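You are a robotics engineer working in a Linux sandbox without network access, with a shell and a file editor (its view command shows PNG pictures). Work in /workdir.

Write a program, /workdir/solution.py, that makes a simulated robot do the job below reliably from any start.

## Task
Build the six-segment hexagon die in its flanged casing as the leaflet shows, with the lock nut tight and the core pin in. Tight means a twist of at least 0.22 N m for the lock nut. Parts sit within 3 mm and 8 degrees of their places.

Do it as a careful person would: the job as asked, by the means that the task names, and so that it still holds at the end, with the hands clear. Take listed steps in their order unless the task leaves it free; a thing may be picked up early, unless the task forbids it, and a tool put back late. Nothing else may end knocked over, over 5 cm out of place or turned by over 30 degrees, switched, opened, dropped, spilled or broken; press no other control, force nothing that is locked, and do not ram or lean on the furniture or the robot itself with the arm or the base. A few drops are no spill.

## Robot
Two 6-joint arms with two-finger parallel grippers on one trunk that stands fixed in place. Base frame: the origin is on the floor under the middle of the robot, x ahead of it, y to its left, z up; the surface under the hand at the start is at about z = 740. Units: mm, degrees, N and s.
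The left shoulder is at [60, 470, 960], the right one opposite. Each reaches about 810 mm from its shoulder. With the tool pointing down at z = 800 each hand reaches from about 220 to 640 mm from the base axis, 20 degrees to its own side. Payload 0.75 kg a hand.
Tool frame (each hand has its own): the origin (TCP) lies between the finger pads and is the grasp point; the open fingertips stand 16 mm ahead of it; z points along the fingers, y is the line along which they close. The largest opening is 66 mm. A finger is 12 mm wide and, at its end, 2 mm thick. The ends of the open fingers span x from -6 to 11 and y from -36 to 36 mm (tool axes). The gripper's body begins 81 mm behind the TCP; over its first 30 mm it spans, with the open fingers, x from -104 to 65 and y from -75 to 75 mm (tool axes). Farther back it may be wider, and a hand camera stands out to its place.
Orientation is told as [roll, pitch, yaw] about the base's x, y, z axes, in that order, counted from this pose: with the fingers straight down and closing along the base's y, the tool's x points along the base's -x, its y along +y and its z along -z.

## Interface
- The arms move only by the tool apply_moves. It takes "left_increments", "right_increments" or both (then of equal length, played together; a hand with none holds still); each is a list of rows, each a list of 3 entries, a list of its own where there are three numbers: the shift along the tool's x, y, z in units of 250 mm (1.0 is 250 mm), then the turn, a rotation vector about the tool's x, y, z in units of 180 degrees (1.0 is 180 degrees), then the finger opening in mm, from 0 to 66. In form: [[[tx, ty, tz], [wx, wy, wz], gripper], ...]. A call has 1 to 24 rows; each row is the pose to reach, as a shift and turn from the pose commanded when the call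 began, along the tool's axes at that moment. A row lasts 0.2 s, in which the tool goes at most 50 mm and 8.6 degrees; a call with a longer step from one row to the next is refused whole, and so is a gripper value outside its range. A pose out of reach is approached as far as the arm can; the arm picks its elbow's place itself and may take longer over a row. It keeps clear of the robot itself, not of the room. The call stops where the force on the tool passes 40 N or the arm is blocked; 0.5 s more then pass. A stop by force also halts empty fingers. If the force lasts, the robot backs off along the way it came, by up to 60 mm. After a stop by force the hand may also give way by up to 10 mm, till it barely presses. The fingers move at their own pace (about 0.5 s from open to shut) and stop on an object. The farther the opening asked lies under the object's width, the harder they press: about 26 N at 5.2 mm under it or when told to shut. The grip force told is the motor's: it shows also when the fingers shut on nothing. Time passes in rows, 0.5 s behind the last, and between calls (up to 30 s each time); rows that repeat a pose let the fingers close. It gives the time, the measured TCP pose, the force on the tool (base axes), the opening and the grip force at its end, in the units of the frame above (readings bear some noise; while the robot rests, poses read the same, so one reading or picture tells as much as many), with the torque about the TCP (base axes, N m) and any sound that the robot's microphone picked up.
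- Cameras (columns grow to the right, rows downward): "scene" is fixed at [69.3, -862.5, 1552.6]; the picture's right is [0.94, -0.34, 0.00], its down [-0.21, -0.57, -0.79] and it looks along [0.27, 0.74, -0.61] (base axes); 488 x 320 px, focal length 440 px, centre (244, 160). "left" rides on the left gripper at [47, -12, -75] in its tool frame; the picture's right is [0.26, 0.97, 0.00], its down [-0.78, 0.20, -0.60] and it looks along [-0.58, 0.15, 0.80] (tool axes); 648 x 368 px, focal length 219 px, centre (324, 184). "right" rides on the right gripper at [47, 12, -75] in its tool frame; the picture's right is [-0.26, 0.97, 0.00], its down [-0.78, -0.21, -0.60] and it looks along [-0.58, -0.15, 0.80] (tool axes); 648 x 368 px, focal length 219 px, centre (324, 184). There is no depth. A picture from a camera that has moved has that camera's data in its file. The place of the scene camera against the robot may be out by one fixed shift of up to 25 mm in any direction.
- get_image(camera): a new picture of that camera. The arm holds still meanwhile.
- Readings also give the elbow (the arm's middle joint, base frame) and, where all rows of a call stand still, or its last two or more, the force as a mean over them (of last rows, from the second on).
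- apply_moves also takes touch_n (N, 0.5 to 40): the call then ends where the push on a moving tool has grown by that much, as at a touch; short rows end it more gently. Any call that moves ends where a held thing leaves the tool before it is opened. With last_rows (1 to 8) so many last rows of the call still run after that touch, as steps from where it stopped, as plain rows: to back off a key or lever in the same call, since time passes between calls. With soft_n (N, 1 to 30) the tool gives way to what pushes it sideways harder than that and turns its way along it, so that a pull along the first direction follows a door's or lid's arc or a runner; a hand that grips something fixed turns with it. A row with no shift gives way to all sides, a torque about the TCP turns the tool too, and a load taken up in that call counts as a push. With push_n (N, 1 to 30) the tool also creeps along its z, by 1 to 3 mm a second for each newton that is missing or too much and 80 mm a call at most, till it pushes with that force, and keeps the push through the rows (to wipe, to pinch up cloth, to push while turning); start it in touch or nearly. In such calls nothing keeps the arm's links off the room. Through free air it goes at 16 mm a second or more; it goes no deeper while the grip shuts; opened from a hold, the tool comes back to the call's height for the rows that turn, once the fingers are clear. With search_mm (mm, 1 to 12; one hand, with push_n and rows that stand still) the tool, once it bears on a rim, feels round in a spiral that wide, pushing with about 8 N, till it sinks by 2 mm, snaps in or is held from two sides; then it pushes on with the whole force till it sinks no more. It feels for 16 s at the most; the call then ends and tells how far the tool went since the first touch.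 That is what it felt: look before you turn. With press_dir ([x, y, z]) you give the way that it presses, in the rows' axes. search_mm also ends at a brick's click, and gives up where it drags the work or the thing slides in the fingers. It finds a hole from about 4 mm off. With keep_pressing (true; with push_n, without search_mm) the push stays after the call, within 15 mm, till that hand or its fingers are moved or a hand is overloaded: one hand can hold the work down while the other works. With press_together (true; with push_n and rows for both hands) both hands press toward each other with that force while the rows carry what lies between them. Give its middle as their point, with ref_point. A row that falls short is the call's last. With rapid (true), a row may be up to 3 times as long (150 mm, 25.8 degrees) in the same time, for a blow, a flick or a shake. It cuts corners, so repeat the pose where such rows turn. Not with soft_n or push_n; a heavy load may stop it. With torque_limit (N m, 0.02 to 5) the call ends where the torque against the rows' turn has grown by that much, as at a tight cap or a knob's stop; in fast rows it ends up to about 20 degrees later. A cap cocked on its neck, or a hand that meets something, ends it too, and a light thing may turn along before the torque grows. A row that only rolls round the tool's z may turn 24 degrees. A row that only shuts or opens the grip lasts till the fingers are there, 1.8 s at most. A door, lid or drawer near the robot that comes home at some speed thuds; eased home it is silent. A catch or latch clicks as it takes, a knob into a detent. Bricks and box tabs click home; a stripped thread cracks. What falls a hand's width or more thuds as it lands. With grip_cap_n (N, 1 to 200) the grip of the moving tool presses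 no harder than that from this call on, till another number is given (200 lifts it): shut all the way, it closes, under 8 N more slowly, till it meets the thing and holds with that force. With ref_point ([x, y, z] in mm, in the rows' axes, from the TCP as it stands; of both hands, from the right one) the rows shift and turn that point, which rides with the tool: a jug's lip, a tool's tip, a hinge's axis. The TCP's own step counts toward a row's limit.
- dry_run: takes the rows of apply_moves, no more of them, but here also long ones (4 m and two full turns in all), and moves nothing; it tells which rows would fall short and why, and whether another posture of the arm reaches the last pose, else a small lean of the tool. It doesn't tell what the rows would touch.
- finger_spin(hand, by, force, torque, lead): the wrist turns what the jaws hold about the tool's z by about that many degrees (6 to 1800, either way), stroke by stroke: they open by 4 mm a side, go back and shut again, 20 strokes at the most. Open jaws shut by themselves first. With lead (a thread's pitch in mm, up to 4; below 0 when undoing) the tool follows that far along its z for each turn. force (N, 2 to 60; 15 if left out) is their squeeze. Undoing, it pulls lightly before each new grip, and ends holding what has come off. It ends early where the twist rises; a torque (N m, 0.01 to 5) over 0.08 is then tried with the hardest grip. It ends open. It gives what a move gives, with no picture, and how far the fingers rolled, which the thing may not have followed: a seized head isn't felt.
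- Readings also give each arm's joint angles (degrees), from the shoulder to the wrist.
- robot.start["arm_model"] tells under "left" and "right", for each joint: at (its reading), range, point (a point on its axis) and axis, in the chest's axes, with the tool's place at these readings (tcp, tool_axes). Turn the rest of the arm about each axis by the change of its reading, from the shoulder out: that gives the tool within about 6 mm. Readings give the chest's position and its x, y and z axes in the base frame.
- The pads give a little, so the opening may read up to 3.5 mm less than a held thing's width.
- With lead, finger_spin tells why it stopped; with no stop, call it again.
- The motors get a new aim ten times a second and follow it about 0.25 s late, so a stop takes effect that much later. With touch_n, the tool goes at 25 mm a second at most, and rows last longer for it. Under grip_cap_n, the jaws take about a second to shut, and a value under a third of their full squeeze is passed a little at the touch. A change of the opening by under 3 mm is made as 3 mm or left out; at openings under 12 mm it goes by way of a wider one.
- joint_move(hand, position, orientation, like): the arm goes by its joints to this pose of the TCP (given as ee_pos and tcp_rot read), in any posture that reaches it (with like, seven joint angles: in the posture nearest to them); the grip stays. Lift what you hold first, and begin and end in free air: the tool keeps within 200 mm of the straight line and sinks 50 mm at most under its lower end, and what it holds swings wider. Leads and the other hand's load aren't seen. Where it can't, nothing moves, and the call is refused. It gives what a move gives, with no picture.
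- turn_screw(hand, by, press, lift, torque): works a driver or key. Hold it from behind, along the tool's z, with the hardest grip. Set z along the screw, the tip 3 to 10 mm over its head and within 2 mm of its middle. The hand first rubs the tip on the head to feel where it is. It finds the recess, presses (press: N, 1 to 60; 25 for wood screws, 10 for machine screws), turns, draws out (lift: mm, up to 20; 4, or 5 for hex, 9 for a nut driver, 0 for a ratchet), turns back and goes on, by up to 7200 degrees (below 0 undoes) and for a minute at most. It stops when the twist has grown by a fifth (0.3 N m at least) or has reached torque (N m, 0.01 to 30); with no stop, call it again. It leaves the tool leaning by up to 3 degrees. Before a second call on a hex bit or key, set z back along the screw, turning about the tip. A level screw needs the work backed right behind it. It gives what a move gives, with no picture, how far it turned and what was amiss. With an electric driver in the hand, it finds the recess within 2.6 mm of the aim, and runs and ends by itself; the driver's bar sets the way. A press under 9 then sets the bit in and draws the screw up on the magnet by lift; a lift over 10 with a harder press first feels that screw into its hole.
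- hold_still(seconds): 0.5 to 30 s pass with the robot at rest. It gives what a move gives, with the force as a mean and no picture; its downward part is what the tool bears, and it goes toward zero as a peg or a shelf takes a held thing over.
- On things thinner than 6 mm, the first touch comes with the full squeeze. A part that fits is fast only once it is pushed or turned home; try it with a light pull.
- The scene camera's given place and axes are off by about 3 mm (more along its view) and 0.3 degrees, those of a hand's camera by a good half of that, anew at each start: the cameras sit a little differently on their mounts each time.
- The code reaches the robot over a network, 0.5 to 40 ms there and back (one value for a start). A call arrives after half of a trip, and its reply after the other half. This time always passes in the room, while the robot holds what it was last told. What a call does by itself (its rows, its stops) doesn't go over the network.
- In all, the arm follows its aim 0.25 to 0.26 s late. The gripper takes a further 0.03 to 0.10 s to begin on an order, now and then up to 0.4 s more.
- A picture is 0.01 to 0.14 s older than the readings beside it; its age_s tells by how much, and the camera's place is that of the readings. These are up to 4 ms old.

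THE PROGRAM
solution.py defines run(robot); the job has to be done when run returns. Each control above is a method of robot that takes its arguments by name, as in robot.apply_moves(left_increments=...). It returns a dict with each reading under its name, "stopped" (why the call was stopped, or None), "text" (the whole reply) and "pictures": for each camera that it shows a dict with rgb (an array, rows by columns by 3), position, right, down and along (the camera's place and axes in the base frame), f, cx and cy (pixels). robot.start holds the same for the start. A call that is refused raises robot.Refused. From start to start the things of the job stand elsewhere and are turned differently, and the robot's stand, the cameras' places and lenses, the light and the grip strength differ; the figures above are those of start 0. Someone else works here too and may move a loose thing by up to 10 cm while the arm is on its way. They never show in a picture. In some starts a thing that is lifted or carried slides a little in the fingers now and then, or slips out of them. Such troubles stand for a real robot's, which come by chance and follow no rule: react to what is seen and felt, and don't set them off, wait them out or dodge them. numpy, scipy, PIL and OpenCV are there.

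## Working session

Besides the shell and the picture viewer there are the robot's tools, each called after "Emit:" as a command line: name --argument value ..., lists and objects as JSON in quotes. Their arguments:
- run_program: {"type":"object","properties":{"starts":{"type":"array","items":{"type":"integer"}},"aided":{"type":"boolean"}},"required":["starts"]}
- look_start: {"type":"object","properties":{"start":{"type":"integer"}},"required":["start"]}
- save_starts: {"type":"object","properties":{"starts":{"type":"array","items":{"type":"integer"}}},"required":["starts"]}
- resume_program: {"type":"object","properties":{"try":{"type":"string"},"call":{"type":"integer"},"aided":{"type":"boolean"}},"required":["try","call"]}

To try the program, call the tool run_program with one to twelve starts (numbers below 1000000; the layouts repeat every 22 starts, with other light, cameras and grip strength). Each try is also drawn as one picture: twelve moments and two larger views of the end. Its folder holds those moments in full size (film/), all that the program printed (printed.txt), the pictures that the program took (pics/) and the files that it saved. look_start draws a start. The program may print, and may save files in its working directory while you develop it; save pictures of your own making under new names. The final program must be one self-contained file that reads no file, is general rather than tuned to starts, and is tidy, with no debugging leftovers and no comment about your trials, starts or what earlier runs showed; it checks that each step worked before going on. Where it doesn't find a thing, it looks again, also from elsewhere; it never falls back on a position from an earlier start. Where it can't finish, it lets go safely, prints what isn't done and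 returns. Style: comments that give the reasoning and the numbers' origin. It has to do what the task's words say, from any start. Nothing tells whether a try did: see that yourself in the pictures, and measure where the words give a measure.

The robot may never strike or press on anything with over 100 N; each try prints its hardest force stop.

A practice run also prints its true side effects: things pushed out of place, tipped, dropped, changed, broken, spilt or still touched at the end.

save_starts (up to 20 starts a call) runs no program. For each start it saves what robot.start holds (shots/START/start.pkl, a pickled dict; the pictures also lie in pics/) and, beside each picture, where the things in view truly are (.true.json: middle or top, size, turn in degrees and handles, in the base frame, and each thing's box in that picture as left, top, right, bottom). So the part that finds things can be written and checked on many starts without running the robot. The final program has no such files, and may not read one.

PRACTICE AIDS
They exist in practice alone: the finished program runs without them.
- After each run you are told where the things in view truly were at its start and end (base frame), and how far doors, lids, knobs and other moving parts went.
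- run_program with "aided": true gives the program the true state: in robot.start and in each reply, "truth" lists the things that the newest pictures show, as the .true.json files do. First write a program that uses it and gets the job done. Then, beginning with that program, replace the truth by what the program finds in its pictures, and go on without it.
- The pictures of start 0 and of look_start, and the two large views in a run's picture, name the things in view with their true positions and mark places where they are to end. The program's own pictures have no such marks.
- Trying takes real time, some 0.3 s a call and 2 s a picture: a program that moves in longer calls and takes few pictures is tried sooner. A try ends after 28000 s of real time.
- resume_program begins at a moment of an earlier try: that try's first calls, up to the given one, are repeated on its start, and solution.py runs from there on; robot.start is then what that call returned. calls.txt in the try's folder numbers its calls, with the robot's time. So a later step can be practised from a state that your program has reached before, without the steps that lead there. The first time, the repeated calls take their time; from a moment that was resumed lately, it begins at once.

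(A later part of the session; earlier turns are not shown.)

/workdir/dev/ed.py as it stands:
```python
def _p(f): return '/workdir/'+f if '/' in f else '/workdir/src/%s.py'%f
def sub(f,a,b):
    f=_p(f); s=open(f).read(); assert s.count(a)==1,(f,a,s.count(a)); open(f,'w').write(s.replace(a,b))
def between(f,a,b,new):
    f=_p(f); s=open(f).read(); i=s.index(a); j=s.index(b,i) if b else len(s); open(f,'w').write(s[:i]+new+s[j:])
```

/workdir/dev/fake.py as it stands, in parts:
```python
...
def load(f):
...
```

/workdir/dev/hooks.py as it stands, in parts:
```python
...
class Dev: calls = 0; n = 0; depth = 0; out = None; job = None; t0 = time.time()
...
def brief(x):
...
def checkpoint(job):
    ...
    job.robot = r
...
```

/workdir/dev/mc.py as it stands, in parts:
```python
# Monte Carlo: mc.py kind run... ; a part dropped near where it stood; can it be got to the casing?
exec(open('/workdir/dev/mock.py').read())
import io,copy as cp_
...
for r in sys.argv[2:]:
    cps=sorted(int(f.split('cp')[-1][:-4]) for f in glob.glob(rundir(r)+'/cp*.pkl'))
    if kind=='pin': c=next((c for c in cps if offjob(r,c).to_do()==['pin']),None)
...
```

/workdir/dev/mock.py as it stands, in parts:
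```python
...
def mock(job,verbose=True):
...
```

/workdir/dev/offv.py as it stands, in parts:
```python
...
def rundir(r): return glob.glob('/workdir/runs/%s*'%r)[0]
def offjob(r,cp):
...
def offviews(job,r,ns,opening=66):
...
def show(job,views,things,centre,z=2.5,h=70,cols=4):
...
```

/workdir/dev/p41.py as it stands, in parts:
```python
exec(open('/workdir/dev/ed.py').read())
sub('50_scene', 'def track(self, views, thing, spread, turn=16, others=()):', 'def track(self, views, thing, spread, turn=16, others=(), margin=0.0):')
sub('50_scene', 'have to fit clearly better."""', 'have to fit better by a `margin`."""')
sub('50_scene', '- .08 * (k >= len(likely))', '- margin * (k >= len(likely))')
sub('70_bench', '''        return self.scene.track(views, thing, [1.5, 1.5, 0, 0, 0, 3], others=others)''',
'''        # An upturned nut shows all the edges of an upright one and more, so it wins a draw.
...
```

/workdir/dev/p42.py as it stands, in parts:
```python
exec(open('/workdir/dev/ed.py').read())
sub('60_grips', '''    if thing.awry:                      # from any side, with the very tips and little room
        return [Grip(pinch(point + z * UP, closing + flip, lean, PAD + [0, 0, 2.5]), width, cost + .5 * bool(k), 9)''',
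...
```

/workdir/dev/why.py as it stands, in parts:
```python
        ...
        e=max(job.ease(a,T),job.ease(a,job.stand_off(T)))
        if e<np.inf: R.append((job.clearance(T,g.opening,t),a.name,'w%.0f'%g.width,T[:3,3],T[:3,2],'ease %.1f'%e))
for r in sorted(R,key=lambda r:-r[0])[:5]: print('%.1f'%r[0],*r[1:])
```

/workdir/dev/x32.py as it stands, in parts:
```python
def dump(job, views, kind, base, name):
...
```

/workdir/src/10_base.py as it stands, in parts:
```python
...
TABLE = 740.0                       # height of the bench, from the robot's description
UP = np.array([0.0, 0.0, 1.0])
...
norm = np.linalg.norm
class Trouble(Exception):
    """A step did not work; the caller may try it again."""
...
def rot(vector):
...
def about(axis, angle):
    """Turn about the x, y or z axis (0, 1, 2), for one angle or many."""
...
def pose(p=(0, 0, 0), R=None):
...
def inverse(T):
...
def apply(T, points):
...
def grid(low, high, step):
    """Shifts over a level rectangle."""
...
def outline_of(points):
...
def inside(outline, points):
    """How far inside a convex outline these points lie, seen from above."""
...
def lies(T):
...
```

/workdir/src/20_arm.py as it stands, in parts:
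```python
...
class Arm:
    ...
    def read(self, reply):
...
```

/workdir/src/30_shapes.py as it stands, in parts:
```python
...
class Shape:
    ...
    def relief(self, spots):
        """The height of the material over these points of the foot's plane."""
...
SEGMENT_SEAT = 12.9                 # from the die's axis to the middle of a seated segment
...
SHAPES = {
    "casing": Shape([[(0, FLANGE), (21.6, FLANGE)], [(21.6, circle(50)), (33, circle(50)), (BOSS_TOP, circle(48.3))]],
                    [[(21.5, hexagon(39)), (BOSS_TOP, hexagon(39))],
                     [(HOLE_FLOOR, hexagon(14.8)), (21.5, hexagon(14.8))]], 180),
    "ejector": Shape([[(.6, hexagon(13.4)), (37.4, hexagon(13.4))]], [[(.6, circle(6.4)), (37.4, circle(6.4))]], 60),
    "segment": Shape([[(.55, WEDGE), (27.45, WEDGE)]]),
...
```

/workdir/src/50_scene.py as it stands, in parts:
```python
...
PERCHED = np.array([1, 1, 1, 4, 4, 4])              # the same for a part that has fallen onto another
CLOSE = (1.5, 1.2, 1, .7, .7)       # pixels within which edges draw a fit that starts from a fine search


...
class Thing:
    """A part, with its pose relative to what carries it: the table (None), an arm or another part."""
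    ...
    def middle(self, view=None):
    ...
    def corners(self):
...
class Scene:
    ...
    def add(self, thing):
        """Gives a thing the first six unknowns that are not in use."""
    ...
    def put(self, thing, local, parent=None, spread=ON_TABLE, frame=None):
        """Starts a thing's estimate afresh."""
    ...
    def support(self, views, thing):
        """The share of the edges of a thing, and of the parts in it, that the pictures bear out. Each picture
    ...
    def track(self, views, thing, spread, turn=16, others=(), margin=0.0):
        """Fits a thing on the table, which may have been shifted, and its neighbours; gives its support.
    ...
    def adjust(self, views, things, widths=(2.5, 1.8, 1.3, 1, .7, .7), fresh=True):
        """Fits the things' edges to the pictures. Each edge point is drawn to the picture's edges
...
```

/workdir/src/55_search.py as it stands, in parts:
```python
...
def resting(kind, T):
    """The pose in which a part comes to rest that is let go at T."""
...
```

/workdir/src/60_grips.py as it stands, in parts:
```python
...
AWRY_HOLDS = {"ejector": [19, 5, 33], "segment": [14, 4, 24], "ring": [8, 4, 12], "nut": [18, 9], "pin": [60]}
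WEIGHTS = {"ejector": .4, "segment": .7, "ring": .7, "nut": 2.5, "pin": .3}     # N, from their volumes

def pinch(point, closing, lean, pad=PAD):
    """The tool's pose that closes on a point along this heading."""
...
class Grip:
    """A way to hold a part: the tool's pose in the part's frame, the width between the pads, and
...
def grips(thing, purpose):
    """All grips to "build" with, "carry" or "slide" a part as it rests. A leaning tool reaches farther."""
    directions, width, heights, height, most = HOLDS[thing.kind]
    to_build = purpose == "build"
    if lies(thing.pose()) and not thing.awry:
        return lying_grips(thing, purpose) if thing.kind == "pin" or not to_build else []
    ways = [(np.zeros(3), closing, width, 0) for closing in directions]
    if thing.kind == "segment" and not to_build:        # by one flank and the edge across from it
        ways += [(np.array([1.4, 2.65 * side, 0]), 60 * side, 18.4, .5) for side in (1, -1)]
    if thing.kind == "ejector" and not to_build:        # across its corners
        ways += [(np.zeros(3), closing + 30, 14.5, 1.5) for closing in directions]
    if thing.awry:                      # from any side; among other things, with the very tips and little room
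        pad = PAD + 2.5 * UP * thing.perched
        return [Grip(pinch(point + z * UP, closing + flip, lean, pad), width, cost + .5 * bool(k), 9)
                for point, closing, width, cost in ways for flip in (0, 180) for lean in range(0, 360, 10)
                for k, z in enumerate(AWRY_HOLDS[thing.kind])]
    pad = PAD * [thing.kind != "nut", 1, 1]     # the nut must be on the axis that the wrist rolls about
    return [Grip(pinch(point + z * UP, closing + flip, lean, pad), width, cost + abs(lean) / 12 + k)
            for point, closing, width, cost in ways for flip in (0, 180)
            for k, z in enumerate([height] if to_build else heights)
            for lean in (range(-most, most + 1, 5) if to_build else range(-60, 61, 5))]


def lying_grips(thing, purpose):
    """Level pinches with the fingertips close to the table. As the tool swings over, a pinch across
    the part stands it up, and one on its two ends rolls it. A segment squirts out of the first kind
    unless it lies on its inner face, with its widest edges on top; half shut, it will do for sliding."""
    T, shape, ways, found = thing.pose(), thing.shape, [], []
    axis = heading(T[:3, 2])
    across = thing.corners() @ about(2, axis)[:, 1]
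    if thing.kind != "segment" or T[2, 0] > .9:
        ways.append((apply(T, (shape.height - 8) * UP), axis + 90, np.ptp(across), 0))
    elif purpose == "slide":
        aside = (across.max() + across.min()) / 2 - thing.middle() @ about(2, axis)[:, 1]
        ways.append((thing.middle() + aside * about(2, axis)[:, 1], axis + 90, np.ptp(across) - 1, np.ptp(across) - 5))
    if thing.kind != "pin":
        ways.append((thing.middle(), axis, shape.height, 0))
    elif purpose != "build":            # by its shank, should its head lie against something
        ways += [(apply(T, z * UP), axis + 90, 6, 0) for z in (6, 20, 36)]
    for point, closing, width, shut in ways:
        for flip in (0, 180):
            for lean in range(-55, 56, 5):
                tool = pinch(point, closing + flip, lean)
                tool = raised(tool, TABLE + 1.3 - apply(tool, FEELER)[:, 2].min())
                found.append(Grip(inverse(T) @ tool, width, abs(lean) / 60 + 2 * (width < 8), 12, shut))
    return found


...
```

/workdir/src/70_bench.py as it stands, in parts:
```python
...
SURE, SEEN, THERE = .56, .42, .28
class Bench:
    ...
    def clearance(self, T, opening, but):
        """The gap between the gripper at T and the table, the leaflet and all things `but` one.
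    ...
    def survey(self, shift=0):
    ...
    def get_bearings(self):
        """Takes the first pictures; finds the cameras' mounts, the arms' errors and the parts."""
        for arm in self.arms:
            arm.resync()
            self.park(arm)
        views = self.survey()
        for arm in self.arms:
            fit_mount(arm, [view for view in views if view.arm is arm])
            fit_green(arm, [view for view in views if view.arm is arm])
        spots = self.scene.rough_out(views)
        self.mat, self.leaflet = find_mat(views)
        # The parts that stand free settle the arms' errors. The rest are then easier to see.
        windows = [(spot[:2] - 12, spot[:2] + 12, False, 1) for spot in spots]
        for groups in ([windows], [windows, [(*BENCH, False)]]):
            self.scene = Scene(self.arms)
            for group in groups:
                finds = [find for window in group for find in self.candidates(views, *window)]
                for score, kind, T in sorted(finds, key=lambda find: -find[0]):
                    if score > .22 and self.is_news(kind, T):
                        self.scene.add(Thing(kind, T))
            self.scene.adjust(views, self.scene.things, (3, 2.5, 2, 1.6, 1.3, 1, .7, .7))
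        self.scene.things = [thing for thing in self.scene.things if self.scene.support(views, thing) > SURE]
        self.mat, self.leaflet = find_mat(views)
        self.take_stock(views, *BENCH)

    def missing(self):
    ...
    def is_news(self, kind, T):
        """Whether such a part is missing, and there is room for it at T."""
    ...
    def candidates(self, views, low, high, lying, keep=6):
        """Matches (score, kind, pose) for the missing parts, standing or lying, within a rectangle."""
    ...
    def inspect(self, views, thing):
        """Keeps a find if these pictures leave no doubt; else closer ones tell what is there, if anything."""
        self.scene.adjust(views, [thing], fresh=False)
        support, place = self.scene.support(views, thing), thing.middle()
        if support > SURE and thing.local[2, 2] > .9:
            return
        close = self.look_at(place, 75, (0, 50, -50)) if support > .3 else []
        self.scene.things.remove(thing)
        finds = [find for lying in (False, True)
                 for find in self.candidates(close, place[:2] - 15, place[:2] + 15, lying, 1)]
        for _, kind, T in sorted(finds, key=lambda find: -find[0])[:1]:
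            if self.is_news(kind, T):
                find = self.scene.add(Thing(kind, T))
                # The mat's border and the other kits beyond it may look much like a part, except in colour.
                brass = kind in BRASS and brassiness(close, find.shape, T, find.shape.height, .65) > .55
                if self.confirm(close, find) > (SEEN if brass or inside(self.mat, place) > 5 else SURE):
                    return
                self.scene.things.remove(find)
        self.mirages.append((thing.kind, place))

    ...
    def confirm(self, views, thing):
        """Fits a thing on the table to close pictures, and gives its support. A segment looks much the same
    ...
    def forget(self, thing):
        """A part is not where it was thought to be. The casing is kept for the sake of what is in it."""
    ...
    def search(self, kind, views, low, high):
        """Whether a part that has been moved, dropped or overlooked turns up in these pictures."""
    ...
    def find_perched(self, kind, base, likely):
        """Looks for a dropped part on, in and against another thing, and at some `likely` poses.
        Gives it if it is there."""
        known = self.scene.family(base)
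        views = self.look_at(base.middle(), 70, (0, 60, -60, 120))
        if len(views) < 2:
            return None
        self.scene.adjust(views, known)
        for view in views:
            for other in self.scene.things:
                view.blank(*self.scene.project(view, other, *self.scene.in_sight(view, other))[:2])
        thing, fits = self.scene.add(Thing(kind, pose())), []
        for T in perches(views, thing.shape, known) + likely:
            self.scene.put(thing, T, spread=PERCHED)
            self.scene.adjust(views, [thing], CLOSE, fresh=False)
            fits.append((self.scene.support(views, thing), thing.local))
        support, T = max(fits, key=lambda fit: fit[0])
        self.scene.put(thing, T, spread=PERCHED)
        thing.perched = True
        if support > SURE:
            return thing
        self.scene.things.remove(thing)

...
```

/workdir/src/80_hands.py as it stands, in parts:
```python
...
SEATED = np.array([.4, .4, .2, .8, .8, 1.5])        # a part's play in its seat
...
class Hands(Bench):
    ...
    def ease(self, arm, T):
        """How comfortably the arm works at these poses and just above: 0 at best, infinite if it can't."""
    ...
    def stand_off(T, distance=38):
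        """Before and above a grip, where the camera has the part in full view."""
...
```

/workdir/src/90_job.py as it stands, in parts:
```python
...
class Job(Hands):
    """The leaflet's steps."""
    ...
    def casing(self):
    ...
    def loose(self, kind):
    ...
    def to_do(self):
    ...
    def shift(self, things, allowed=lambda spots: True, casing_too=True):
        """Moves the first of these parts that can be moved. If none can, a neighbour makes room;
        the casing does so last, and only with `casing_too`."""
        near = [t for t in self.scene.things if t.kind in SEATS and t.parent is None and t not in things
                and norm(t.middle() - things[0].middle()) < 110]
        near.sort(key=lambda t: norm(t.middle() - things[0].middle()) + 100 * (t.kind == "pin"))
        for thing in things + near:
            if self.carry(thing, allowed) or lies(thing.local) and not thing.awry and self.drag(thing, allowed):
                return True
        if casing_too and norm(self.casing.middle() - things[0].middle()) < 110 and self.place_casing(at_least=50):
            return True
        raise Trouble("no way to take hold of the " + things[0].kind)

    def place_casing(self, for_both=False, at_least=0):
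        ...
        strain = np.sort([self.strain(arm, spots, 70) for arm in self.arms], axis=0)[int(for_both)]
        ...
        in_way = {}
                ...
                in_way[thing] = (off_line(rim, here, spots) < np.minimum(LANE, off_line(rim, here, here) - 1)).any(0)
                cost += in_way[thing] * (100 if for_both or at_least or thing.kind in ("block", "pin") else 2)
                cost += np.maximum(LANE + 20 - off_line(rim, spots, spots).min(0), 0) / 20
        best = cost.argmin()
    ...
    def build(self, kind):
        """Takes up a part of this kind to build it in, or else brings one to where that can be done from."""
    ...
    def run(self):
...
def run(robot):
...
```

```bash
cd /workdir; cat > dev/t112.py <<'E'
exec(open('/workdir/dev/mock.py').read())
import shutil
if not os.path.exists('runs/034_start112/survey.pkl'): shutil.copy('runs/035_start112/survey.pkl','runs/034_start112/')
job=offjob('035_start112',196); n=len([f for f in os.listdir('runs/034_start112/pics') if f.endswith('png') and not f.startswith('000')])
print([brief(t)+('*' if t.parent else '') for t in job.scene.things])
V=offviews(job,'034_start112',range(n-12,n+1))
sc=job.scene; cas=job.casing
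sc.things=[t for t in sc.things if not (t.kind=='segment' and (t.parent or norm(t.middle()[:2]-[459,196])<20))]
for yaw in (0,-60):
    t=sc.add(Thing('segment',pose())); seat=pose(22*UP,about(2,180+yaw))@pose([SEGMENT_SEAT,0,0]); sc.put(t,seat,cas,SEATED); t.seat=seat; print(t.middle())
print('track',sc.track(V[-4:],cas,[2,2,0,0,0,4]),cas.middle())
s=[t for t in job.loose('segment') if norm(t.middle()[:2]-[433,83])<20][0]; print(job.confirm(V[-4:],s),brief(s))
sc.adjust(V,sc.things); print(job.missing())
place=cas.middle()+[16,57,-11]
for name,vs in (('far',V[:3]),('close1',V[3:6]),('close2',V[6:9]),('perch',V[9:])):
    fs=sorted([f for l in (False,True) for f in job.candidates(vs,place[:2]-15,place[:2]+15,l,1)],key=lambda f:-f[0])
    print(name,[('%.2f'%sc_,apply(T,SHAPES[k].middle),T[2,:3].round(1),job.is_news(k,T)) for sc_,k,T in fs])
job.look_at=lambda *a:V[9:]
t=job.find_perched('segment',cas,[]); print(brief(t),t.local[:3,:3].round(2).tolist(),'low %.1f'%(t.corners()[:,2].min()-TABLE), 'in casing %.1f'%inside(outline_of(cas.corners()),t.corners()).max())
show(job,V[3:11],[t,cas],t.middle(),z=3,h=45)
import io; r=job.robot; Dev.calls=9000; os.chdir('runs/035_start112'); checkpoint(job)
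E
OMP_NUM_THREADS=1 timeout 500 python3 dev/t112.py 2>&1 | cut -c1-420 | tail -20
```

```text
 196    0s  > confirm (v60,v61,v62) segment@[ 433.8   84.0  753.9]
 196    0s   adj v63 tool [ 0.4  0.0  0.2 -0.0  0.1 -0.1] 
 196    0s  < confirm 0.58 
0.5806527197248451 segment@[ 435.3   84.5  753.9]
 196    0s  adj v63 tool [-1.6 -1.4 -0.4  0.1  0.1  0.1] 
['segment']
far [('0.53', array([ 496.1,  187.8,  746.0]), array([ 1.0,  0.0,  0.0]), np.True_), ('0.32', array([ 495.3,  177.8,  746.2]), array([ 0.5,  0.9,  0.0]), np.True_), ('0.29', array([ 495.3,  181.1,  746.0]), array([-1.0,  0.0,  0.0]), np.True_), ('0.24', array([ 482.9,  183.7,  754.0]), array([ 0.0,  0.0,  1.0]), np.True_)]
close1 [('0.49', array([ 495.3,  187.0,  746.0]), array([ 1.0,  0.0,  0.0]), np.True_), ('0.27', array([ 494.5,  181.1,  746.0]), array([-1.0,  0.0,  0.0]), np.True_), ('0.27', array([ 496.1,  181.9,  746.2]), array([ 0.5,  0.9,  0.0]), np.True_), ('0.21', array([ 484.4,  182.8,  754.0]), array([ 0.0,  0.0,  1.0]), np.True_)]
close2 [('0.42', array([ 495.3,  186.0,  746.0]), array([ 1.0,  0.0,  0.0]), np.True_), ('0.28', array([ 496.1,  182.8,  746.2]), array([ 0.5,  0.9,  0.0]), np.True_), ('0.25', array([ 495.3,  180.3,  746.0]), array([-1.0,  0.0,  0.0]), False), ('0.21', array([ 486.1,  186.1,  754.0]), array([ 0.0,  0.0,  1.0]), np.True_)]
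perch [('0.39', array([ 495.3,  186.9,  746.0]), array([ 1.0,  0.0,  0.0]), np.True_), ('0.28', array([ 497.0,  193.6,  746.2]), array([ 0.5,  0.9,  0.0]), np.True_), ('0.24', array([ 497.0,  193.6,  746.0]), array([-1.0,  0.0,  0.0]), np.True_), ('0.13', array([ 487.8,  181.9,  754.0]), array([ 0.0,  0.0,  1.0]), np.True_)]
 196    0s  > find_perched segment casing@[ 478.5  129.1  757.6] ()
 196    0s  < find_perched segment@[ 494.6  186.2  747.2] 
 196    0s  PERCH segment on casing 0.57 [ 16.1  57.1 -10.4] tilt 89 None None
segment@[ 494.6  186.2  747.2] [[-0.01, -0.1, 0.99], [-0.05, -0.99, -0.1], [1.0, -0.05, 0.01]] low 1.0 in casing -1.7
Traceback (most recent call last):
  File "/workdir/dev/t112.py", line 21, in <module>
    import io; r=job.robot; Dev.calls=9000; os.chdir('runs/035_start112'); checkpoint(job)
                                                                           ~~~~~~~~~~^^^^^
  File "<string>", line 109, in checkpoint
_pickle.PicklingError: Can't pickle <function <lambda> at 0x7fcd6e46ce00>: attribute lookup <lambda> on __main__ failed
```

View /workdir/v/a.png

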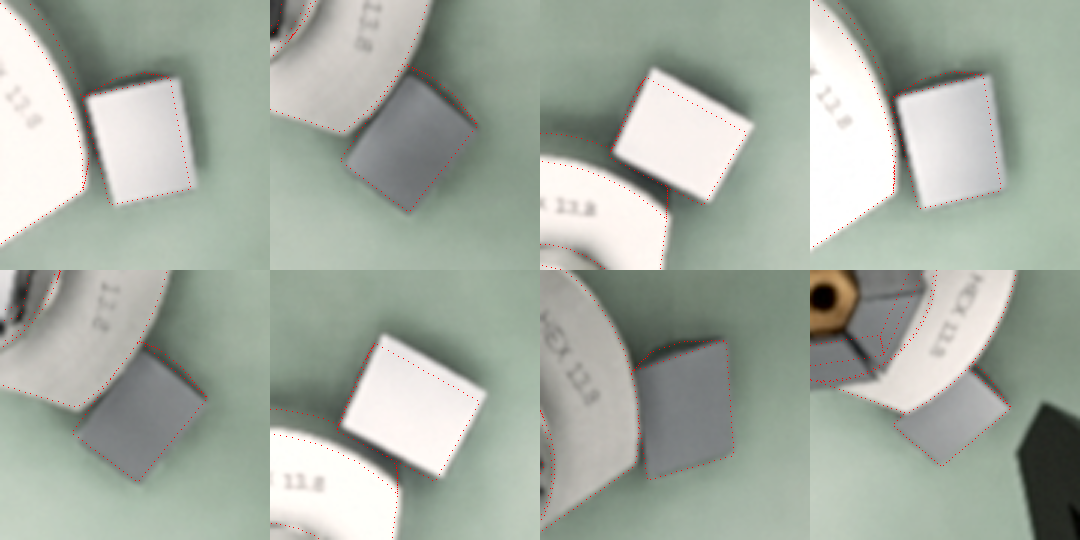

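```bash
cd /workdir; python3 - <<'E'
s=open('dev/t112.py').read()
s=s.replace("import io; r=job.robot;","""sc.things.remove(t)
for name,vs in (('far',V[:3]),('close1',V[3:6]),('close2',V[6:9])):
    f=max([f for l in (False,True) for f in job.candidates(vs,place[:2]-15,place[:2]+15,l,1)],key=lambda f:f[0]); u=sc.add(Thing(f[1],f[2])); print(name,'sup %.2f'%sc.support(vs,u),[round(sc.support([v],u),2) for v in vs]); print('  confirm',job.confirm(vs,u),brief(u),u.local[2,:3].round(1)); sc.things.remove(u)
T=t.local; t=sc.add(Thing('segment',T)); t.perched=True; del job.look_at
r=job.robot;""")
open('dev/t112.py','w').write(s)
E
OMP_NUM_THREADS=1 timeout 500 python3 dev/t112.py 2>&1 | cut -c1-250 | grep -v -E "adj|> confirm|< confirm" | tail -8
```

```text
segment@[ 494.6  186.2  747.2] [[-0.01, -0.1, 0.99], [-0.05, -0.99, -0.1], [1.0, -0.05, 0.01]] low 1.0 in casing -1.7
far sup 0.48 [np.float64(0.42), np.float64(0.35), np.float64(0.5)]
  confirm 0.747362946020097 segment@[ 494.3  187.0  746.0] [ 1.0  0.0  0.0]
close1 sup 0.53 [np.float64(0.59), np.float64(0.43), np.float64(0.44)]
  confirm 0.6438823596978749 segment@[ 495.0  186.7  746.1] [ 1.0 -0.0  0.0]
close2 sup 0.27 [np.float64(0.33), np.float64(0.23), np.float64(0.18)]
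  confirm 0.718509353649143 segment@[ 495.0  186.6  746.1] [ 1.0 -0.0  0.0]
9000    0s  CHECKPOINT 9000 slack 0.24 0.73 0.33 0.10 0.14 0.35 0.35 0.67 0.27 0.10 0.11 0.24
```

```bash
cd /workdir; grep get_image runs/034_start112/calls.txt | tail -32 | cut -d' ' -f1,2 | tr '\n' ';'; python3 - <<'E'
from PIL import Image, ImageDraw
import glob,os
fs=sorted(glob.glob('runs/034_start112/pics/*.png'))[-28:-12]
M=Image.new('RGB',(4*340,4*193))
for i,f in enumerate(fs):
    im=Image.open(f).convert('RGB').resize((340,193)); ImageDraw.Draw(im).text((3,3),os.path.basename(f),fill='red'); M.paste(im,(i%4*340,i//4*193))
M.save('/tmp/m1.png')
E
```

```text
135 252.6;137 255.2;147 272.8;150 276.8;152 278.7;169 304.0;171 306.6;179 321.1;182 324.5;184 326.3;200 350.9;202 353.5;216 373.5;218 376.6;221 382.8;224 388.4;233 402.6;244 418.6;246 421.3;258 438.5;260 441.7;262 446.3;265 454.0;267 456.9;269 461.1;271 465.5;273 468.5;276 474.4;278 477.8;280 481.0;284 487.9;288 496.4;
```

View /tmp/m1.png

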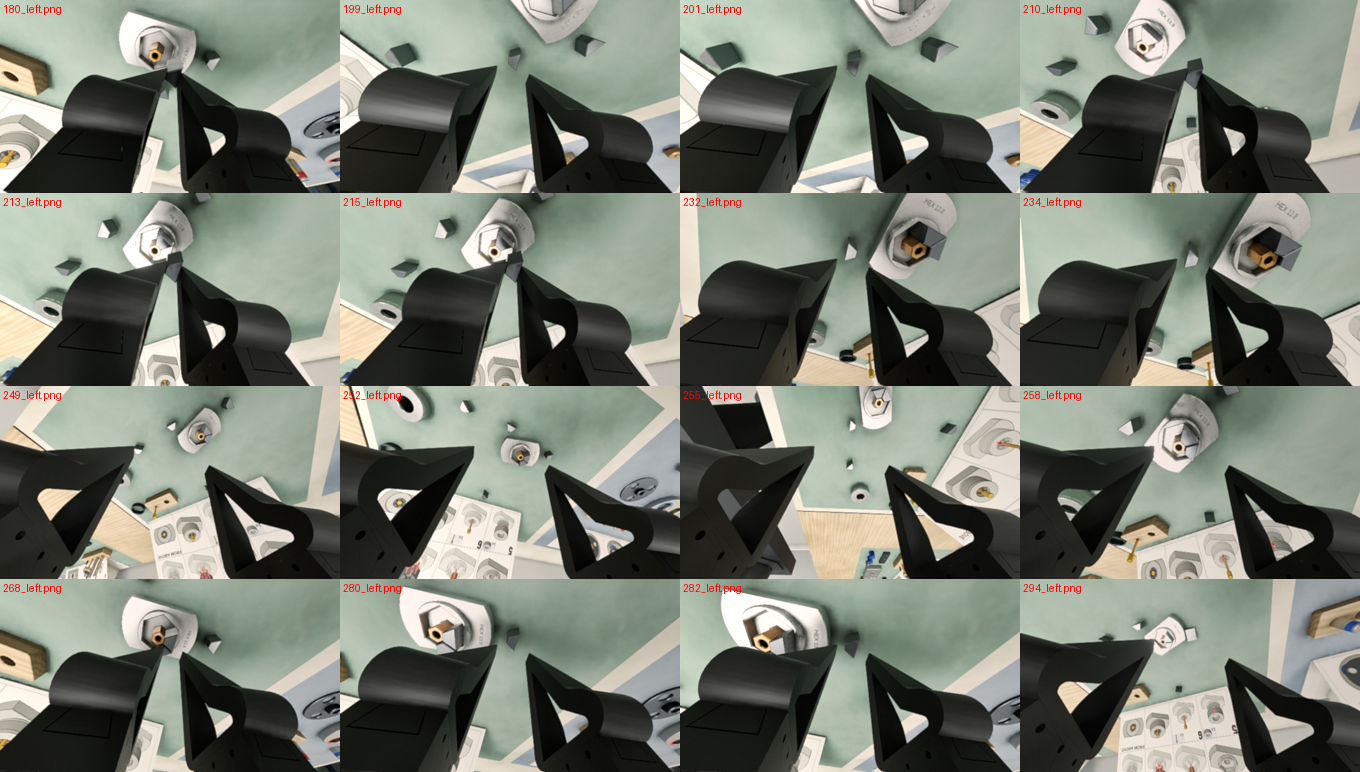

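```bash
cd /workdir; cat > dev/t113.py <<'E'
exec(open('/workdir/dev/mock.py').read())
job=offjob('035_start112',196); n=len([f for f in os.listdir('runs/034_start112/pics') if f.endswith('png') and not f.startswith('000')])
out=Dev.out; import io; Dev.out=io.StringIO()
sc=job.scene; cas=job.casing
sc.things=[t for t in sc.things if not (t.kind=='segment' and t.parent)]
for yaw in (0,-60):
    t=sc.add(Thing('segment',pose())); seat=pose(22*UP,about(2,180+yaw))@pose([SEGMENT_SEAT,0,0]); sc.put(t,seat,cas,SEATED); t.seat=seat
s=[t for t in job.loose('segment') if norm(t.middle()[:2]-[433,83])<20][0]
V=offviews(job,'034_start112',range(n-19,n-15)); print(sc.track(V,cas,[3,3,0,0,0,4]),job.confirm(V,s),brief(cas),brief(s))
s=[t for t in job.loose('segment') if norm(t.middle()[:2]-[459,196])<20][0]
for k,o in ((n-14,28),(n-13,28)): print(job.confirm(offviews(job,'034_start112',[k],o),s),brief(s),brief(cas))
sc.things.remove(s)
Q=[range(n-9,n-6),range(n-6,n-3)]
job.look_at=lambda *a:offviews(job,'034_start112',Q.pop(0)) if Q else []
_n=job.is_news
def news(k,T):
    r=_n(k,T)
    if not r and sys._getframe(1).f_code.co_name=='inspect': print('not news',brief(T),T[2,:3],inside(outline_of(cas.corners()),Thing(k,T).corners()).max())
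    return r
job.is_news=news
Dev.out=out; near=s.middle(); print(job.search('segment',offviews(job,'034_start112',range(n-12,n-9)),near[:2]-140,near[:2]+140))
E
OMP_NUM_THREADS=1 timeout 500 python3 dev/t113.py 2>&1 | cut -c1-200 | tail -24
```

```text
 196    0s   > inspect (v51,v52,v53) segment@[ 450.1   97.4  754.0]
 196    0s    adj v53 tool [ 0.0  0.0  0.0  0.0  0.0  0.0] 
 196    0s   > inspect (v51,v52,v53) segment@[ 471.7  179.1  754.0]
 196    0s    adj v53 tool [ 0.0  0.0  0.0  0.0  0.0  0.0] 
 196    0s   > inspect (v51,v52,v53) segment@[ 471.7  186.6  746.0]
 196    0s    adj v53 tool [ 0.0  0.0  0.0  0.0  0.0  0.0] 
 196    0s   > inspect (v51,v52,v53) segment@[ 504.2  166.6  754.0]
 196    0s    adj v53 tool [ 0.0  0.0  0.0  0.0  0.0  0.0] 
 196    0s   > inspect (v51,v52,v53) segment@[ 437.6  117.4  746.0]
 196    0s    adj v53 tool [ 0.0  0.0  0.0  0.0  0.0  0.0] 
 196    0s   > inspect (v51,v52,v53) segment@[ 468.4   79.1  754.0]
 196    0s    adj v53 tool [ 0.0  0.0  0.0  0.0  0.0  0.0] 
 196    0s   > inspect (v51,v52,v53) segment@[ 486.7  195.0  754.0]
 196    0s    adj v53 tool [ 0.0  0.0  0.0  0.0  0.0  0.0] 
 196    0s   > inspect (v51,v52,v53) segment@[ 446.0  170.0  754.0]
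 196    0s    adj v53 tool [ 0.0  0.0  0.0  0.0  0.0  0.0] 
 196    0s   > inspect (v51,v52,v53) segment@[ 525.1  133.2  746.0]
 196    0s    adj v53 tool [ 0.0  0.0  0.0  0.0  0.0  0.0] 
 196    0s   > inspect (v51,v52,v53) segment@[ 518.4  159.9  746.0]
 196    0s    adj v53 tool [ 0.0  0.0  0.0  0.0  0.0  0.0] 
 196    0s   > inspect (v51,v52,v53) segment@[ 530.9  111.6  746.0]
 196    0s    adj v53 tool [ 0.0  0.0  0.0  0.0  0.0  0.0] 
 196    0s  < search False 
False
```

```bash
cd /workdir; OMP_NUM_THREADS=1 timeout 500 python3 dev/t113.py 2>&1 | cut -c1-200 | grep -v "tool . 0.0  0.0  0.0  0.0  0.0  0.0" | head -24
```

```text
0.5551891604906133 0.6696322817169236 casing@[ 477.3  128.5  757.4] segment@[ 436.2   85.4  754.0]
0.4811725403935444 segment@[ 458.5  196.1  753.9] casing@[ 477.3  128.6  757.4]
0.5099427292427862 segment@[ 458.4  195.8  753.8] casing@[ 477.3  128.6  757.4]
 196    0s  > search segment (v51,v52,v53) [ 318.4   55.8] [ 598.4  335.8]
 196    0s   adj v53 tool [-0.1  1.9  0.2 -0.0 -0.2  0.2] 
 196    0s   > inspect (v51,v52,v53) segment@[ 495.9  185.8  746.0]
 196    0s    > confirm (v54,v55,v56) segment@[ 493.6  187.6  746.0]
 196    0s     adj v56 tool [-0.3 -0.2  0.2 -0.0  0.0 -0.1] cas 0.52 d0.0 seg 0.40 d0.6
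 196    0s    < confirm 0.40 
 196    0s   > inspect (v51,v52,v53) segment@[ 495.1  176.6  746.2]
 196    0s    adj v53 tool [-0.1 -0.1  0.0  0.0 -0.0 -0.0] 
not news [ 495.1  201.6  746.0] y21 [ 1.0  0.0  0.0] -1.5166047789795698
 196    0s   > inspect (v51,v52,v53) segment@[ 450.1   97.4  754.0]
 196    0s   > inspect (v51,v52,v53) segment@[ 471.7  179.1  754.0]
 196    0s   > inspect (v51,v52,v53) segment@[ 471.7  186.6  746.0]
 196    0s   > inspect (v51,v52,v53) segment@[ 504.2  166.6  754.0]
 196    0s   > inspect (v51,v52,v53) segment@[ 437.6  117.4  746.0]
 196    0s   > inspect (v51,v52,v53) segment@[ 468.4   79.1  754.0]
 196    0s   > inspect (v51,v52,v53) segment@[ 486.7  195.0  754.0]
 196    0s   > inspect (v51,v52,v53) segment@[ 446.0  170.0  754.0]
 196    0s   > inspect (v51,v52,v53) segment@[ 525.1  133.2  746.0]
 196    0s   > inspect (v51,v52,v53) segment@[ 518.4  159.9  746.0]
 196    0s   > inspect (v51,v52,v53) segment@[ 530.9  111.6  746.0]
 196    0s  < search False 
```

```bash
cd /workdir; python3 - <<'E'
exec(open('dev/ed.py').read())
sub('70_bench','''        self.scene.things.remove(thing)
        finds = [find for lying in (False, True)
''','''        self.scene.things.remove(thing)
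        # The known neighbours show where the camera truly was.
        self.scene.adjust(close, [t for t in self.scene.things if norm(t.middle() - place) < 150], WIDE)
        finds = [find for lying in (False, True)
''')
sub('50_scene','''CLOSE = (1.5, 1.2, 1, .7, .7)       # pixels within which edges draw a fit that starts from a fine search
''','''# Pixels within which edges draw a fit, round by round: from a rough start, and from a fine search.
WIDE, CLOSE = (3, 2.5, 2, 1.6, 1.3, 1, .7, .7), (1.5, 1.2, 1, .7, .7)
''')
sub('70_bench','self.scene.adjust(views, self.scene.things, (3, 2.5, 2, 1.6, 1.3, 1, .7, .7))','self.scene.adjust(views, self.scene.things, WIDE)')
sub('70_bench','''        self.scene.put(thing, T, spread=PERCHED)
        thing.perched = True
        if support > SURE:
''','''        rest = resting(kind, T)
        thing.perched = bool(norm(apply(T, thing.shape.hull) - apply(rest, thing.shape.hull), axis=1).max() > 2.5)
        if thing.perched:
            self.scene.put(thing, T, spread=PERCHED)
        else:                           # it merely touches the other thing
            self.scene.put(thing, rest)
        if support > SURE:
''')
sub('60_grips','''        return [Grip(pinch(point + z * UP, closing + flip, lean, pad), width, cost + .5 * bool(k), 9)
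                for point, closing, width, cost in ways for flip in (0, 180) for lean in range(0, 360, 10)
                for k, z in enumerate(AWRY_HOLDS[thing.kind])]
''','''        holds = [(pose(point + z * UP, about(2, closing)), width, cost + .5 * bool(k))
                 for point, closing, width, cost in ways for k, z in enumerate(AWRY_HOLDS[thing.kind])]
        if thing.kind in ("segment", "ejector"):        # by its two ends
            holds.append((pose(thing.shape.middle, about(1, 90)), thing.shape.height, 1))
        return [Grip(frame @ pinch(np.zeros(3), flip, lean, pad), width, cost, 9)
                for frame, width, cost in holds for flip in (0, 180) for lean in range(0, 360, 10)]
''')
sub('90_job','''                cost += in_way[thing] * (100 if for_both or at_least or thing.kind in ("block", "pin") else 2)
''','''                stays = for_both or thing.kind in ("block", "pin") or at_least and (thing.awry or lies(thing.local))
                cost += in_way[thing] * (100 if stays else 2)
''')
E
sed -n '/def adjust/,/for width in widths/p' src/50_scene.py | head -20; OMP_NUM_THREADS=1 timeout 500 python3 dev/t113.py 2>&1 | cut -c1-200 | grep -v "tool . 0.0  0.0  0.0  0.0  0.0  0.0" | tail -9; cat dev/t60.py
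```

```text
    def adjust(self, views, things, widths=(2.5, 1.8, 1.3, 1, .7, .7), fresh=True):
        """Fits the things' edges to the pictures. Each edge point is drawn to the picture's edges
        near it, within a width (in pixels) that narrows round by round. Only `fresh` pictures
        tell about the arms too; others have done so before."""
        n, errors = len(self.cov), len(ARM_SPREAD)
        prior = np.diag(np.r_[np.zeros(n), np.tile(WOBBLE ** -2, len(views))])
        prior[:n, :n] = np.linalg.inv(self.cov)
        total = np.zeros(len(prior))
        by_errors = [np.array([pose_step(inverse(v.tool) @ v.arm.true_pose(v.q, v.arm.errors + d, v.wobble))
                               for d in np.eye(errors) * .1]).T / .1 for v in views]
        edges = [[(thing, *self.in_sight(view, thing)) for thing in things] for view in views]
        for width in widths:
 196    0s  > search segment (v51,v52,v53) [ 318.4   55.8] [ 598.4  335.8]
 196    0s   adj v53 tool [-0.1  1.9  0.2 -0.0 -0.2  0.2] 
 196    0s   > inspect (v51,v52,v53) segment@[ 495.9  185.8  746.0]
 196    0s    adj v56 tool [-0.2 -0.2  0.3  0.0 -0.0 -0.1] cas 0.52 d0.0
 196    0s    > confirm (v54,v55,v56) segment@[ 496.1  185.8  746.0]
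 196    0s     adj v56 tool [-0.4 -0.0  0.7  0.1 -0.0 -0.1] cas 0.53 d0.1 seg 0.72 d1.3
 196    0s    < confirm 0.72 
 196    0s  < search True 
True
exec(open('/workdir/dev/mock.py').read())
import time
def chain(job,kind,n=6):
    for i in range(n):
        t0=time.time()
        seats=np.array([job.casing.pose()@s for s in job.seats(kind)])
        things=sorted(job.loose(kind),key=lambda t:not lies(t.local))[:1]
        p=job.best_plan(things,dict.fromkeys(job.builders(),(seats,np.zeros(len(seats)))),'build')
        if p: print('  BUILD',brief(p),'%.1fs'%(time.time()-t0)); return i
        t=things[0]
        p=job.best_plan([t],{a:job.stations(a,t) for a in job.arms},'carry')
        if not p: print('  none',brief(t)); return None
        print('  carry',brief(p),'->',brief(p[3]),'zz %.1f'%p[3][2,2],'%.1fs'%(time.time()-t0))
        job.scene.put(t,resting(kind,p[3]))
if __name__=='__main__':
    job=offjob(sys.argv[1],int(sys.argv[2])); chain(job,sys.argv[3])
```

```bash
cd /workdir; python3 - <<'E'
exec(open('dev/ed.py').read())
sub('70_bench','''        # The known neighbours show where the camera truly was.
        self.scene.adjust(close, [t for t in self.scene.things if norm(t.middle() - place) < 150], WIDE)
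''','''        if close:                       # the known neighbours show where the camera truly was
            self.scene.adjust(close, [t for t in self.scene.things if norm(t.middle() - place) < 150], WIDE)
''')
sub('90_job','''        raise Trouble("no way to take hold of the " + things[0].kind)
''','''        self.forget(things[0])          # it may rest otherwise than it seemed, so it is looked at afresh
        raise Trouble("no way to take hold of the " + things[0].kind)
''')
E
cat > dev/mc2.py <<'E'
# Monte Carlo: mc2.py kind seed run... ; a part that has come to rest on or against the casing
exec(open('/workdir/dev/mock.py').read())
import io
Dev.out=io.StringIO(); kind=sys.argv[1]; rng=np.random.default_rng(int(sys.argv[2])); tot={}; fails=[]
def play(job):
    job.pick=lambda arm,t,g:(setattr(job,'_g',(arm,t,g)),setattr(t,'perched',False))
    job.set_down=lambda arm,place:job.scene.put(job._g[1],resting(job._g[1].kind,place))
    job.slide=lambda arm,t,g,place:job.scene.put(t,place)
    job.slide_die=lambda s:job.scene.put(job.casing,pose(s*[1,1,0])@job.casing.local)
    job.build_in=lambda arm,t: job.scene.put(t,t.seat,job.casing,SEATED)
    for i in range(14):
        try:
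            aw=[t for t in job.scene.things if t.awry]
            job.shift(aw) if aw else job.build(kind)
        except Trouble: return None
        if job.f.parent is not None: return i
def settle(job,shape):
    c=job.casing.middle(); cells=grid(c[:2]-110,c[:2]+110,.5)+TABLE*UP; rel=np.full(cells.shape[:2],TABLE)
    for t in job.scene.things:
        if norm(t.middle()-c)<130:
            m=norm((cells-t.middle())[...,:2],axis=-1)<t.shape.radius
            h=t.shape.relief(apply(inverse(t.pose()),cells[m])); rel[m]=np.maximum(rel[m],(h>0)*(h+t.pose()[2,3]))
    pts=np.r_[shape.points,shape.skin]-shape.middle
    def z(R,p):
        q=pts@R.T; i=np.clip(np.rint((q[:,:2]+p-cells[0,0,:2])*2).astype(int),0,440); return (rel[i[:,0],i[:,1]]-q[:,2]).max()
    while True:
        R=Rotation.random(random_state=rng).as_matrix(); a=rng.uniform(0,7); p=c[:2]+rng.uniform(15,52)*np.array([np.cos(a),np.sin(a)]); h=z(R,p); bad=0
        while bad<150:
            R2=rot(rng.normal(size=3)*2)@R; p2=p+rng.normal(size=2)*.4; h2=z(R2,p2)
            if h2<h-.02-.25*norm(p2-p): R,p,h,bad=R2,p2,h2,0
            else: bad+=1
        yield pose([*p,h],R)@pose(-shape.middle)
for r in sys.argv[3:]:
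    cps=[c for c in sorted(int(f.split('cp')[-1][:-4]) for f in glob.glob(rundir(r)+'/cp*.pkl')) if c<9000 and offjob(r,c).to_do()[0]==kind and offjob(r,c).loose(kind)]
    res=[]
    for c in rng.choice(cps,2):
        gen=settle(offjob(r,c),SHAPES[kind])
        for k in range(4):
            job=offjob(r,c); T=next(gen); job.scene.things.remove(job.loose(kind)[0]); job.lost=[]
            rest=resting(kind,T); f=job.f=Thing(kind,T); f.perched=bool(norm(apply(T,f.shape.hull)-apply(rest,f.shape.hull),axis=1).max()>2.5)
            if not f.perched: f.local=rest
            job.scene.add(f); d=f.middle()-job.casing.local[:3,3]; desc='(%s %d r%d z%d zz%.1f xz%.1f)'%(r[-2:],c,norm(d[:2]),d[2],T[2,2],T[2,0]); T0=f.local.copy()
            n=play(job); key='flat' if d[2]<8 else 'lean' if d[2]<24 else 'top'; tot.setdefault(key,[0,0])[n is None]+=1
            if n is None: fails.append(desc); pickle.dump((r,c,T0,key),open('/tmp/mcf_%s_%d.pkl'%(sys.argv[2],len(fails)),'wb'))
print(tot,' '.join(fails))
E
export OMP_NUM_THREADS=1; (timeout 550 python3 dev/mc2.py segment 1 033_start83 033_start84 033_start85 033_start86 033_start87 035_start112 2>&1 | tail -5 | cut -c1-1500) > /tmp/a.txt & (timeout 550 python3 dev/mc2.py segment 2 033_start88 033_start89 033_start90 033_start91 033_start92 033_start100 2>&1 | tail -5| cut -c1-1500) > /tmp/b.txt; wait; cat /tmp/a.txt /tmp/b.txt
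```

```text
{'flat': [17, 0], 'top': [22, 0], 'lean': [9, 0]} 
{'top': [27, 0], 'lean': [11, 0], 'flat': [10, 0]} 
```

```bash
cd /workdir; export OMP_NUM_THREADS=1; cat > dev/t114.py <<'E'
exec(open('/workdir/dev/mc2.py').read().split('def settle')[0].replace('kind=sys.argv[1]; rng=np.random.default_rng(int(sys.argv[2]))',"kind='segment'"))
for perched in (True,False):
    job=offjob('035_start112',9000); f=job.f=[t for t in job.scene.things if t.perched][0]
    if not perched: f.perched=False; f.local=resting('segment',f.local)
    _p=Job.plan; print(perched,play(job))
E
timeout 100 python3 dev/t114.py | tail
(for k in ejector ring; do echo $k; timeout 240 python3 dev/mc2.py $k 3$((${#k})) 033_start83 033_start85 033_start87 033_start89 2>&1 | tail -5 | cut -c1-1200; done) > /tmp/a.txt & (for k in pin nut; do echo $k; timeout 240 python3 dev/mc2.py $k 4${k/pin/1}${k/nut/2} 033_start84 033_start86 033_start88 033_start92 2>&1 | tail -5| cut -c1-1200; done) > /tmp/b.txt; wait; cat /tmp/a.txt /tmp/b.txt
```

```text
True 5
False 4
ejector
{'lean': [6, 0], 'top': [17, 0], 'flat': [8, 1]} (87 59 r57 z6 zz0.0 xz0.5)
ring
{'lean': [5, 0], 'top': [24, 0], 'flat': [3, 0]} 
pin
Traceback (most recent call last):
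  File "/workdir/dev/mc2.py", line 4, in <module>
    Dev.out=io.StringIO(); kind=sys.argv[1]; rng=np.random.default_rng(int(sys.argv[2])); tot={}; fails=[]
                                                                       ~~~^^^^^^^^^^^^^
ValueError: invalid literal for int() with base 10: '41pin'
nut
Traceback (most recent call last):
  File "/workdir/dev/mc2.py", line 4, in <module>
    Dev.out=io.StringIO(); kind=sys.argv[1]; rng=np.random.default_rng(int(sys.argv[2])); tot={}; fails=[]
                                                                       ~~~^^^^^^^^^^^^^
ValueError: invalid literal for int() with base 10: '4nut2'
```

```bash
cd /workdir; export OMP_NUM_THREADS=1; (timeout 400 python3 dev/mc2.py pin 51 033_start84 033_start86 033_start88 033_start92 033_start83 2>&1 | tail -5 | cut -c1-1200) > /tmp/a.txt & (timeout 400 python3 dev/mc2.py nut 52 033_start84 033_start86 033_start88 033_start92 033_start83 2>&1 | tail -5| cut -c1-1200) > /tmp/b.txt; wait; cat /tmp/a.txt /tmp/b.txt
```

```text
{'flat': [14, 0], 'top': [23, 1], 'lean': [2, 0]} (83 556 r22 z59 zz-0.0 xz0.8)
{'top': [37, 0], 'lean': [3, 0]} 
```

```bash
cd /workdir; export OMP_NUM_THREADS=1; ls /tmp/mcf_*; cat > dev/t115.py <<'E'
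exec(open('/workdir/dev/mc2.py').read().split('def settle')[0].replace('kind=sys.argv[1]; rng=np.random.default_rng(int(sys.argv[2]))',"kind=sys.argv[1]"))
r,c,T,key=pickle.load(open(sys.argv[2],'rb')); job=offjob(r,c); job.scene.things.remove(job.loose(kind)[0]); f=job.f=job.scene.add(Thing(kind,T)); f.perched=key!='flat'
print(brief(job.casing),brief(f),T[:3,2],[brief(t) for t in job.scene.things if t.parent is None and norm(t.middle()-f.middle())<130])
R=[]
for g in grips(f,'carry'):
    P=f.pose()@g.tool
    for a in job.arms:
        e=max(job.ease(a,P),job.ease(a,job.stand_off(P)))
        if e<np.inf: R.append((job.clearance(P,g.opening,f),a.name,'w%.0f'%g.width,P[:3,3],P[:3,2],'ease %.1f'%e))
for r in sorted(R,key=lambda r:-r[0])[:3]: print('%.1f'%r[0],*r[1:])
Dev.out=sys.stdout; print(play(job))
E
python3 dev/t115.py ejector /tmp/mcf_37_1.pkl | cut -c1-250 | head -20; python3 dev/t115.py pin /tmp/mcf_51_1.pkl | cut -c1-250 | head -20
```

```text
/tmp/mcf_37_1.pkl
/tmp/mcf_51_1.pkl
casing@[ 316.2 -199.9  757.0] ejector@[ 277.1 -241.7  746.8] [-0.9  0.5  0.0] ['casing@[ 316.2 -199.9  757.0]', 'ejector@[ 277.1 -241.7  746.8]']
4.8 right w37 [ 274.2 -246.4  759.3] [ 0.1  0.1 -1.0] ease 2.3
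4.0 right w37 [ 274.7 -245.5  759.4] [ 0.0  0.1 -1.0] ease 1.1
3.2 right w37 [ 277.8 -240.5  760.6] [ 0.1  0.1 -1.0] ease 1.1
  59    0s  > build ejector
  59    0s   > shift (ejector@[ 277.1 -241.7  746.8])
  59    0s    > drag ejector@[ 277.1 -241.7  746.8] 
  59    0s    < drag True 
  59    0s   < shift True 
  59    0s  < build True 
  59    0s  > build ejector
  59    0s   > shift (ejector@[ 240.0 -236.0  746.8])
  59    0s    > drag ejector@[ 240.0 -236.0  746.8] 
  59    0s    < drag True 
  59    0s   < shift True 
  59    0s  < build True 
  59    0s  > build ejector
  59    0s   > shift (ejector@[ 264.0 -116.0  746.8])
  59    0s   < shift True 
  59    0s  < build True 
casing@[ 543.6  225.9  757.1] pin@[ 548.1  204.1  799.4] [-0.2  1.0 -0.0] ['casing@[ 543.6  225.9  757.1]', 'pin@[ 548.1  204.1  799.4]']
-2.4 left w12 [ 533.5  224.7  810.5] [ 0.6  0.2 -0.8] ease 0.0
-2.5 left w12 [ 534.6  222.4  809.9] [ 0.6  0.3 -0.8] ease 0.0
-2.5 left w12 [ 535.9  220.4  808.9] [ 0.5  0.5 -0.7] ease 0.0
 556    0s  > shift (pin@[ 548.1  204.1  799.4])
 556    0s   > place_casing
 556    0s   < place_casing False 
 556    0s   > forget pin@[ 548.1  204.1  799.4]
 556    0s   TROUBLE no way to take hold of the pin
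None
```

```bash
cd /workdir; export OMP_NUM_THREADS=1; python3 - <<'E'
exec(open('dev/ed.py').read())
sub('60_grips','''            holds.append((pose(thing.shape.middle, about(1, 90)), thing.shape.height, 1))
''','''            holds.append((pose(thing.shape.middle, about(1, 90)), thing.shape.height, 1))
        if thing.kind == "pin":
            holds += [(pose(z * UP), 6, 2) for z in SHANK_HOLDS]
''')
sub('60_grips','for z in (6, 20, 36)]','for z in SHANK_HOLDS]')
sub('60_grips','''WEIGHTS = {''','''SHANK_HOLDS = (6, 20, 36)           # along the pin's 6 mm shank, for when its head can't be got at
WEIGHTS = {''')
sub('60_grips','''    elif purpose != "build":            # by its shank, should its head lie against something
''','''    elif purpose != "build":
''')
E
python3 dev/t115.py ejector /tmp/mcf_37_1.pkl | cut -c1-250 | grep -E "> (shift|drag|place)|TROUBLE|^[0-9N]" | tail -22; python3 dev/t115.py pin /tmp/mcf_51_1.pkl | cut -c1-250 | head -20
```

```text
4.8 right w37 [ 274.2 -246.4  759.3] [ 0.1  0.1 -1.0] ease 2.3
4.0 right w37 [ 274.7 -245.5  759.4] [ 0.0  0.1 -1.0] ease 1.1
3.2 right w37 [ 277.8 -240.5  760.6] [ 0.1  0.1 -1.0] ease 1.1
  59    0s   > shift (ejector@[ 277.1 -241.7  746.8])
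  59    0s    > drag ejector@[ 277.1 -241.7  746.8] 
  59    0s   > shift (ejector@[ 240.0 -236.0  746.8])
  59    0s    > drag ejector@[ 240.0 -236.0  746.8] 
  59    0s   > shift (ejector@[ 264.0 -116.0  746.8])
3
casing@[ 543.6  225.9  757.1] pin@[ 548.1  204.1  799.4] [-0.2  1.0 -0.0] ['casing@[ 543.6  225.9  757.1]', 'pin@[ 548.1  204.1  799.4]']
-2.4 left w12 [ 533.5  224.7  810.5] [ 0.6  0.2 -0.8] ease 0.0
-2.5 left w12 [ 534.6  222.4  809.9] [ 0.6  0.3 -0.8] ease 0.0
-2.5 left w12 [ 535.9  220.4  808.9] [ 0.5  0.5 -0.7] ease 0.0
 556    0s  > shift (pin@[ 548.1  204.1  799.4])
 556    0s   > place_casing
 556    0s   < place_casing False 
 556    0s   > forget pin@[ 548.1  204.1  799.4]
 556    0s   TROUBLE no way to take hold of the pin
None
```

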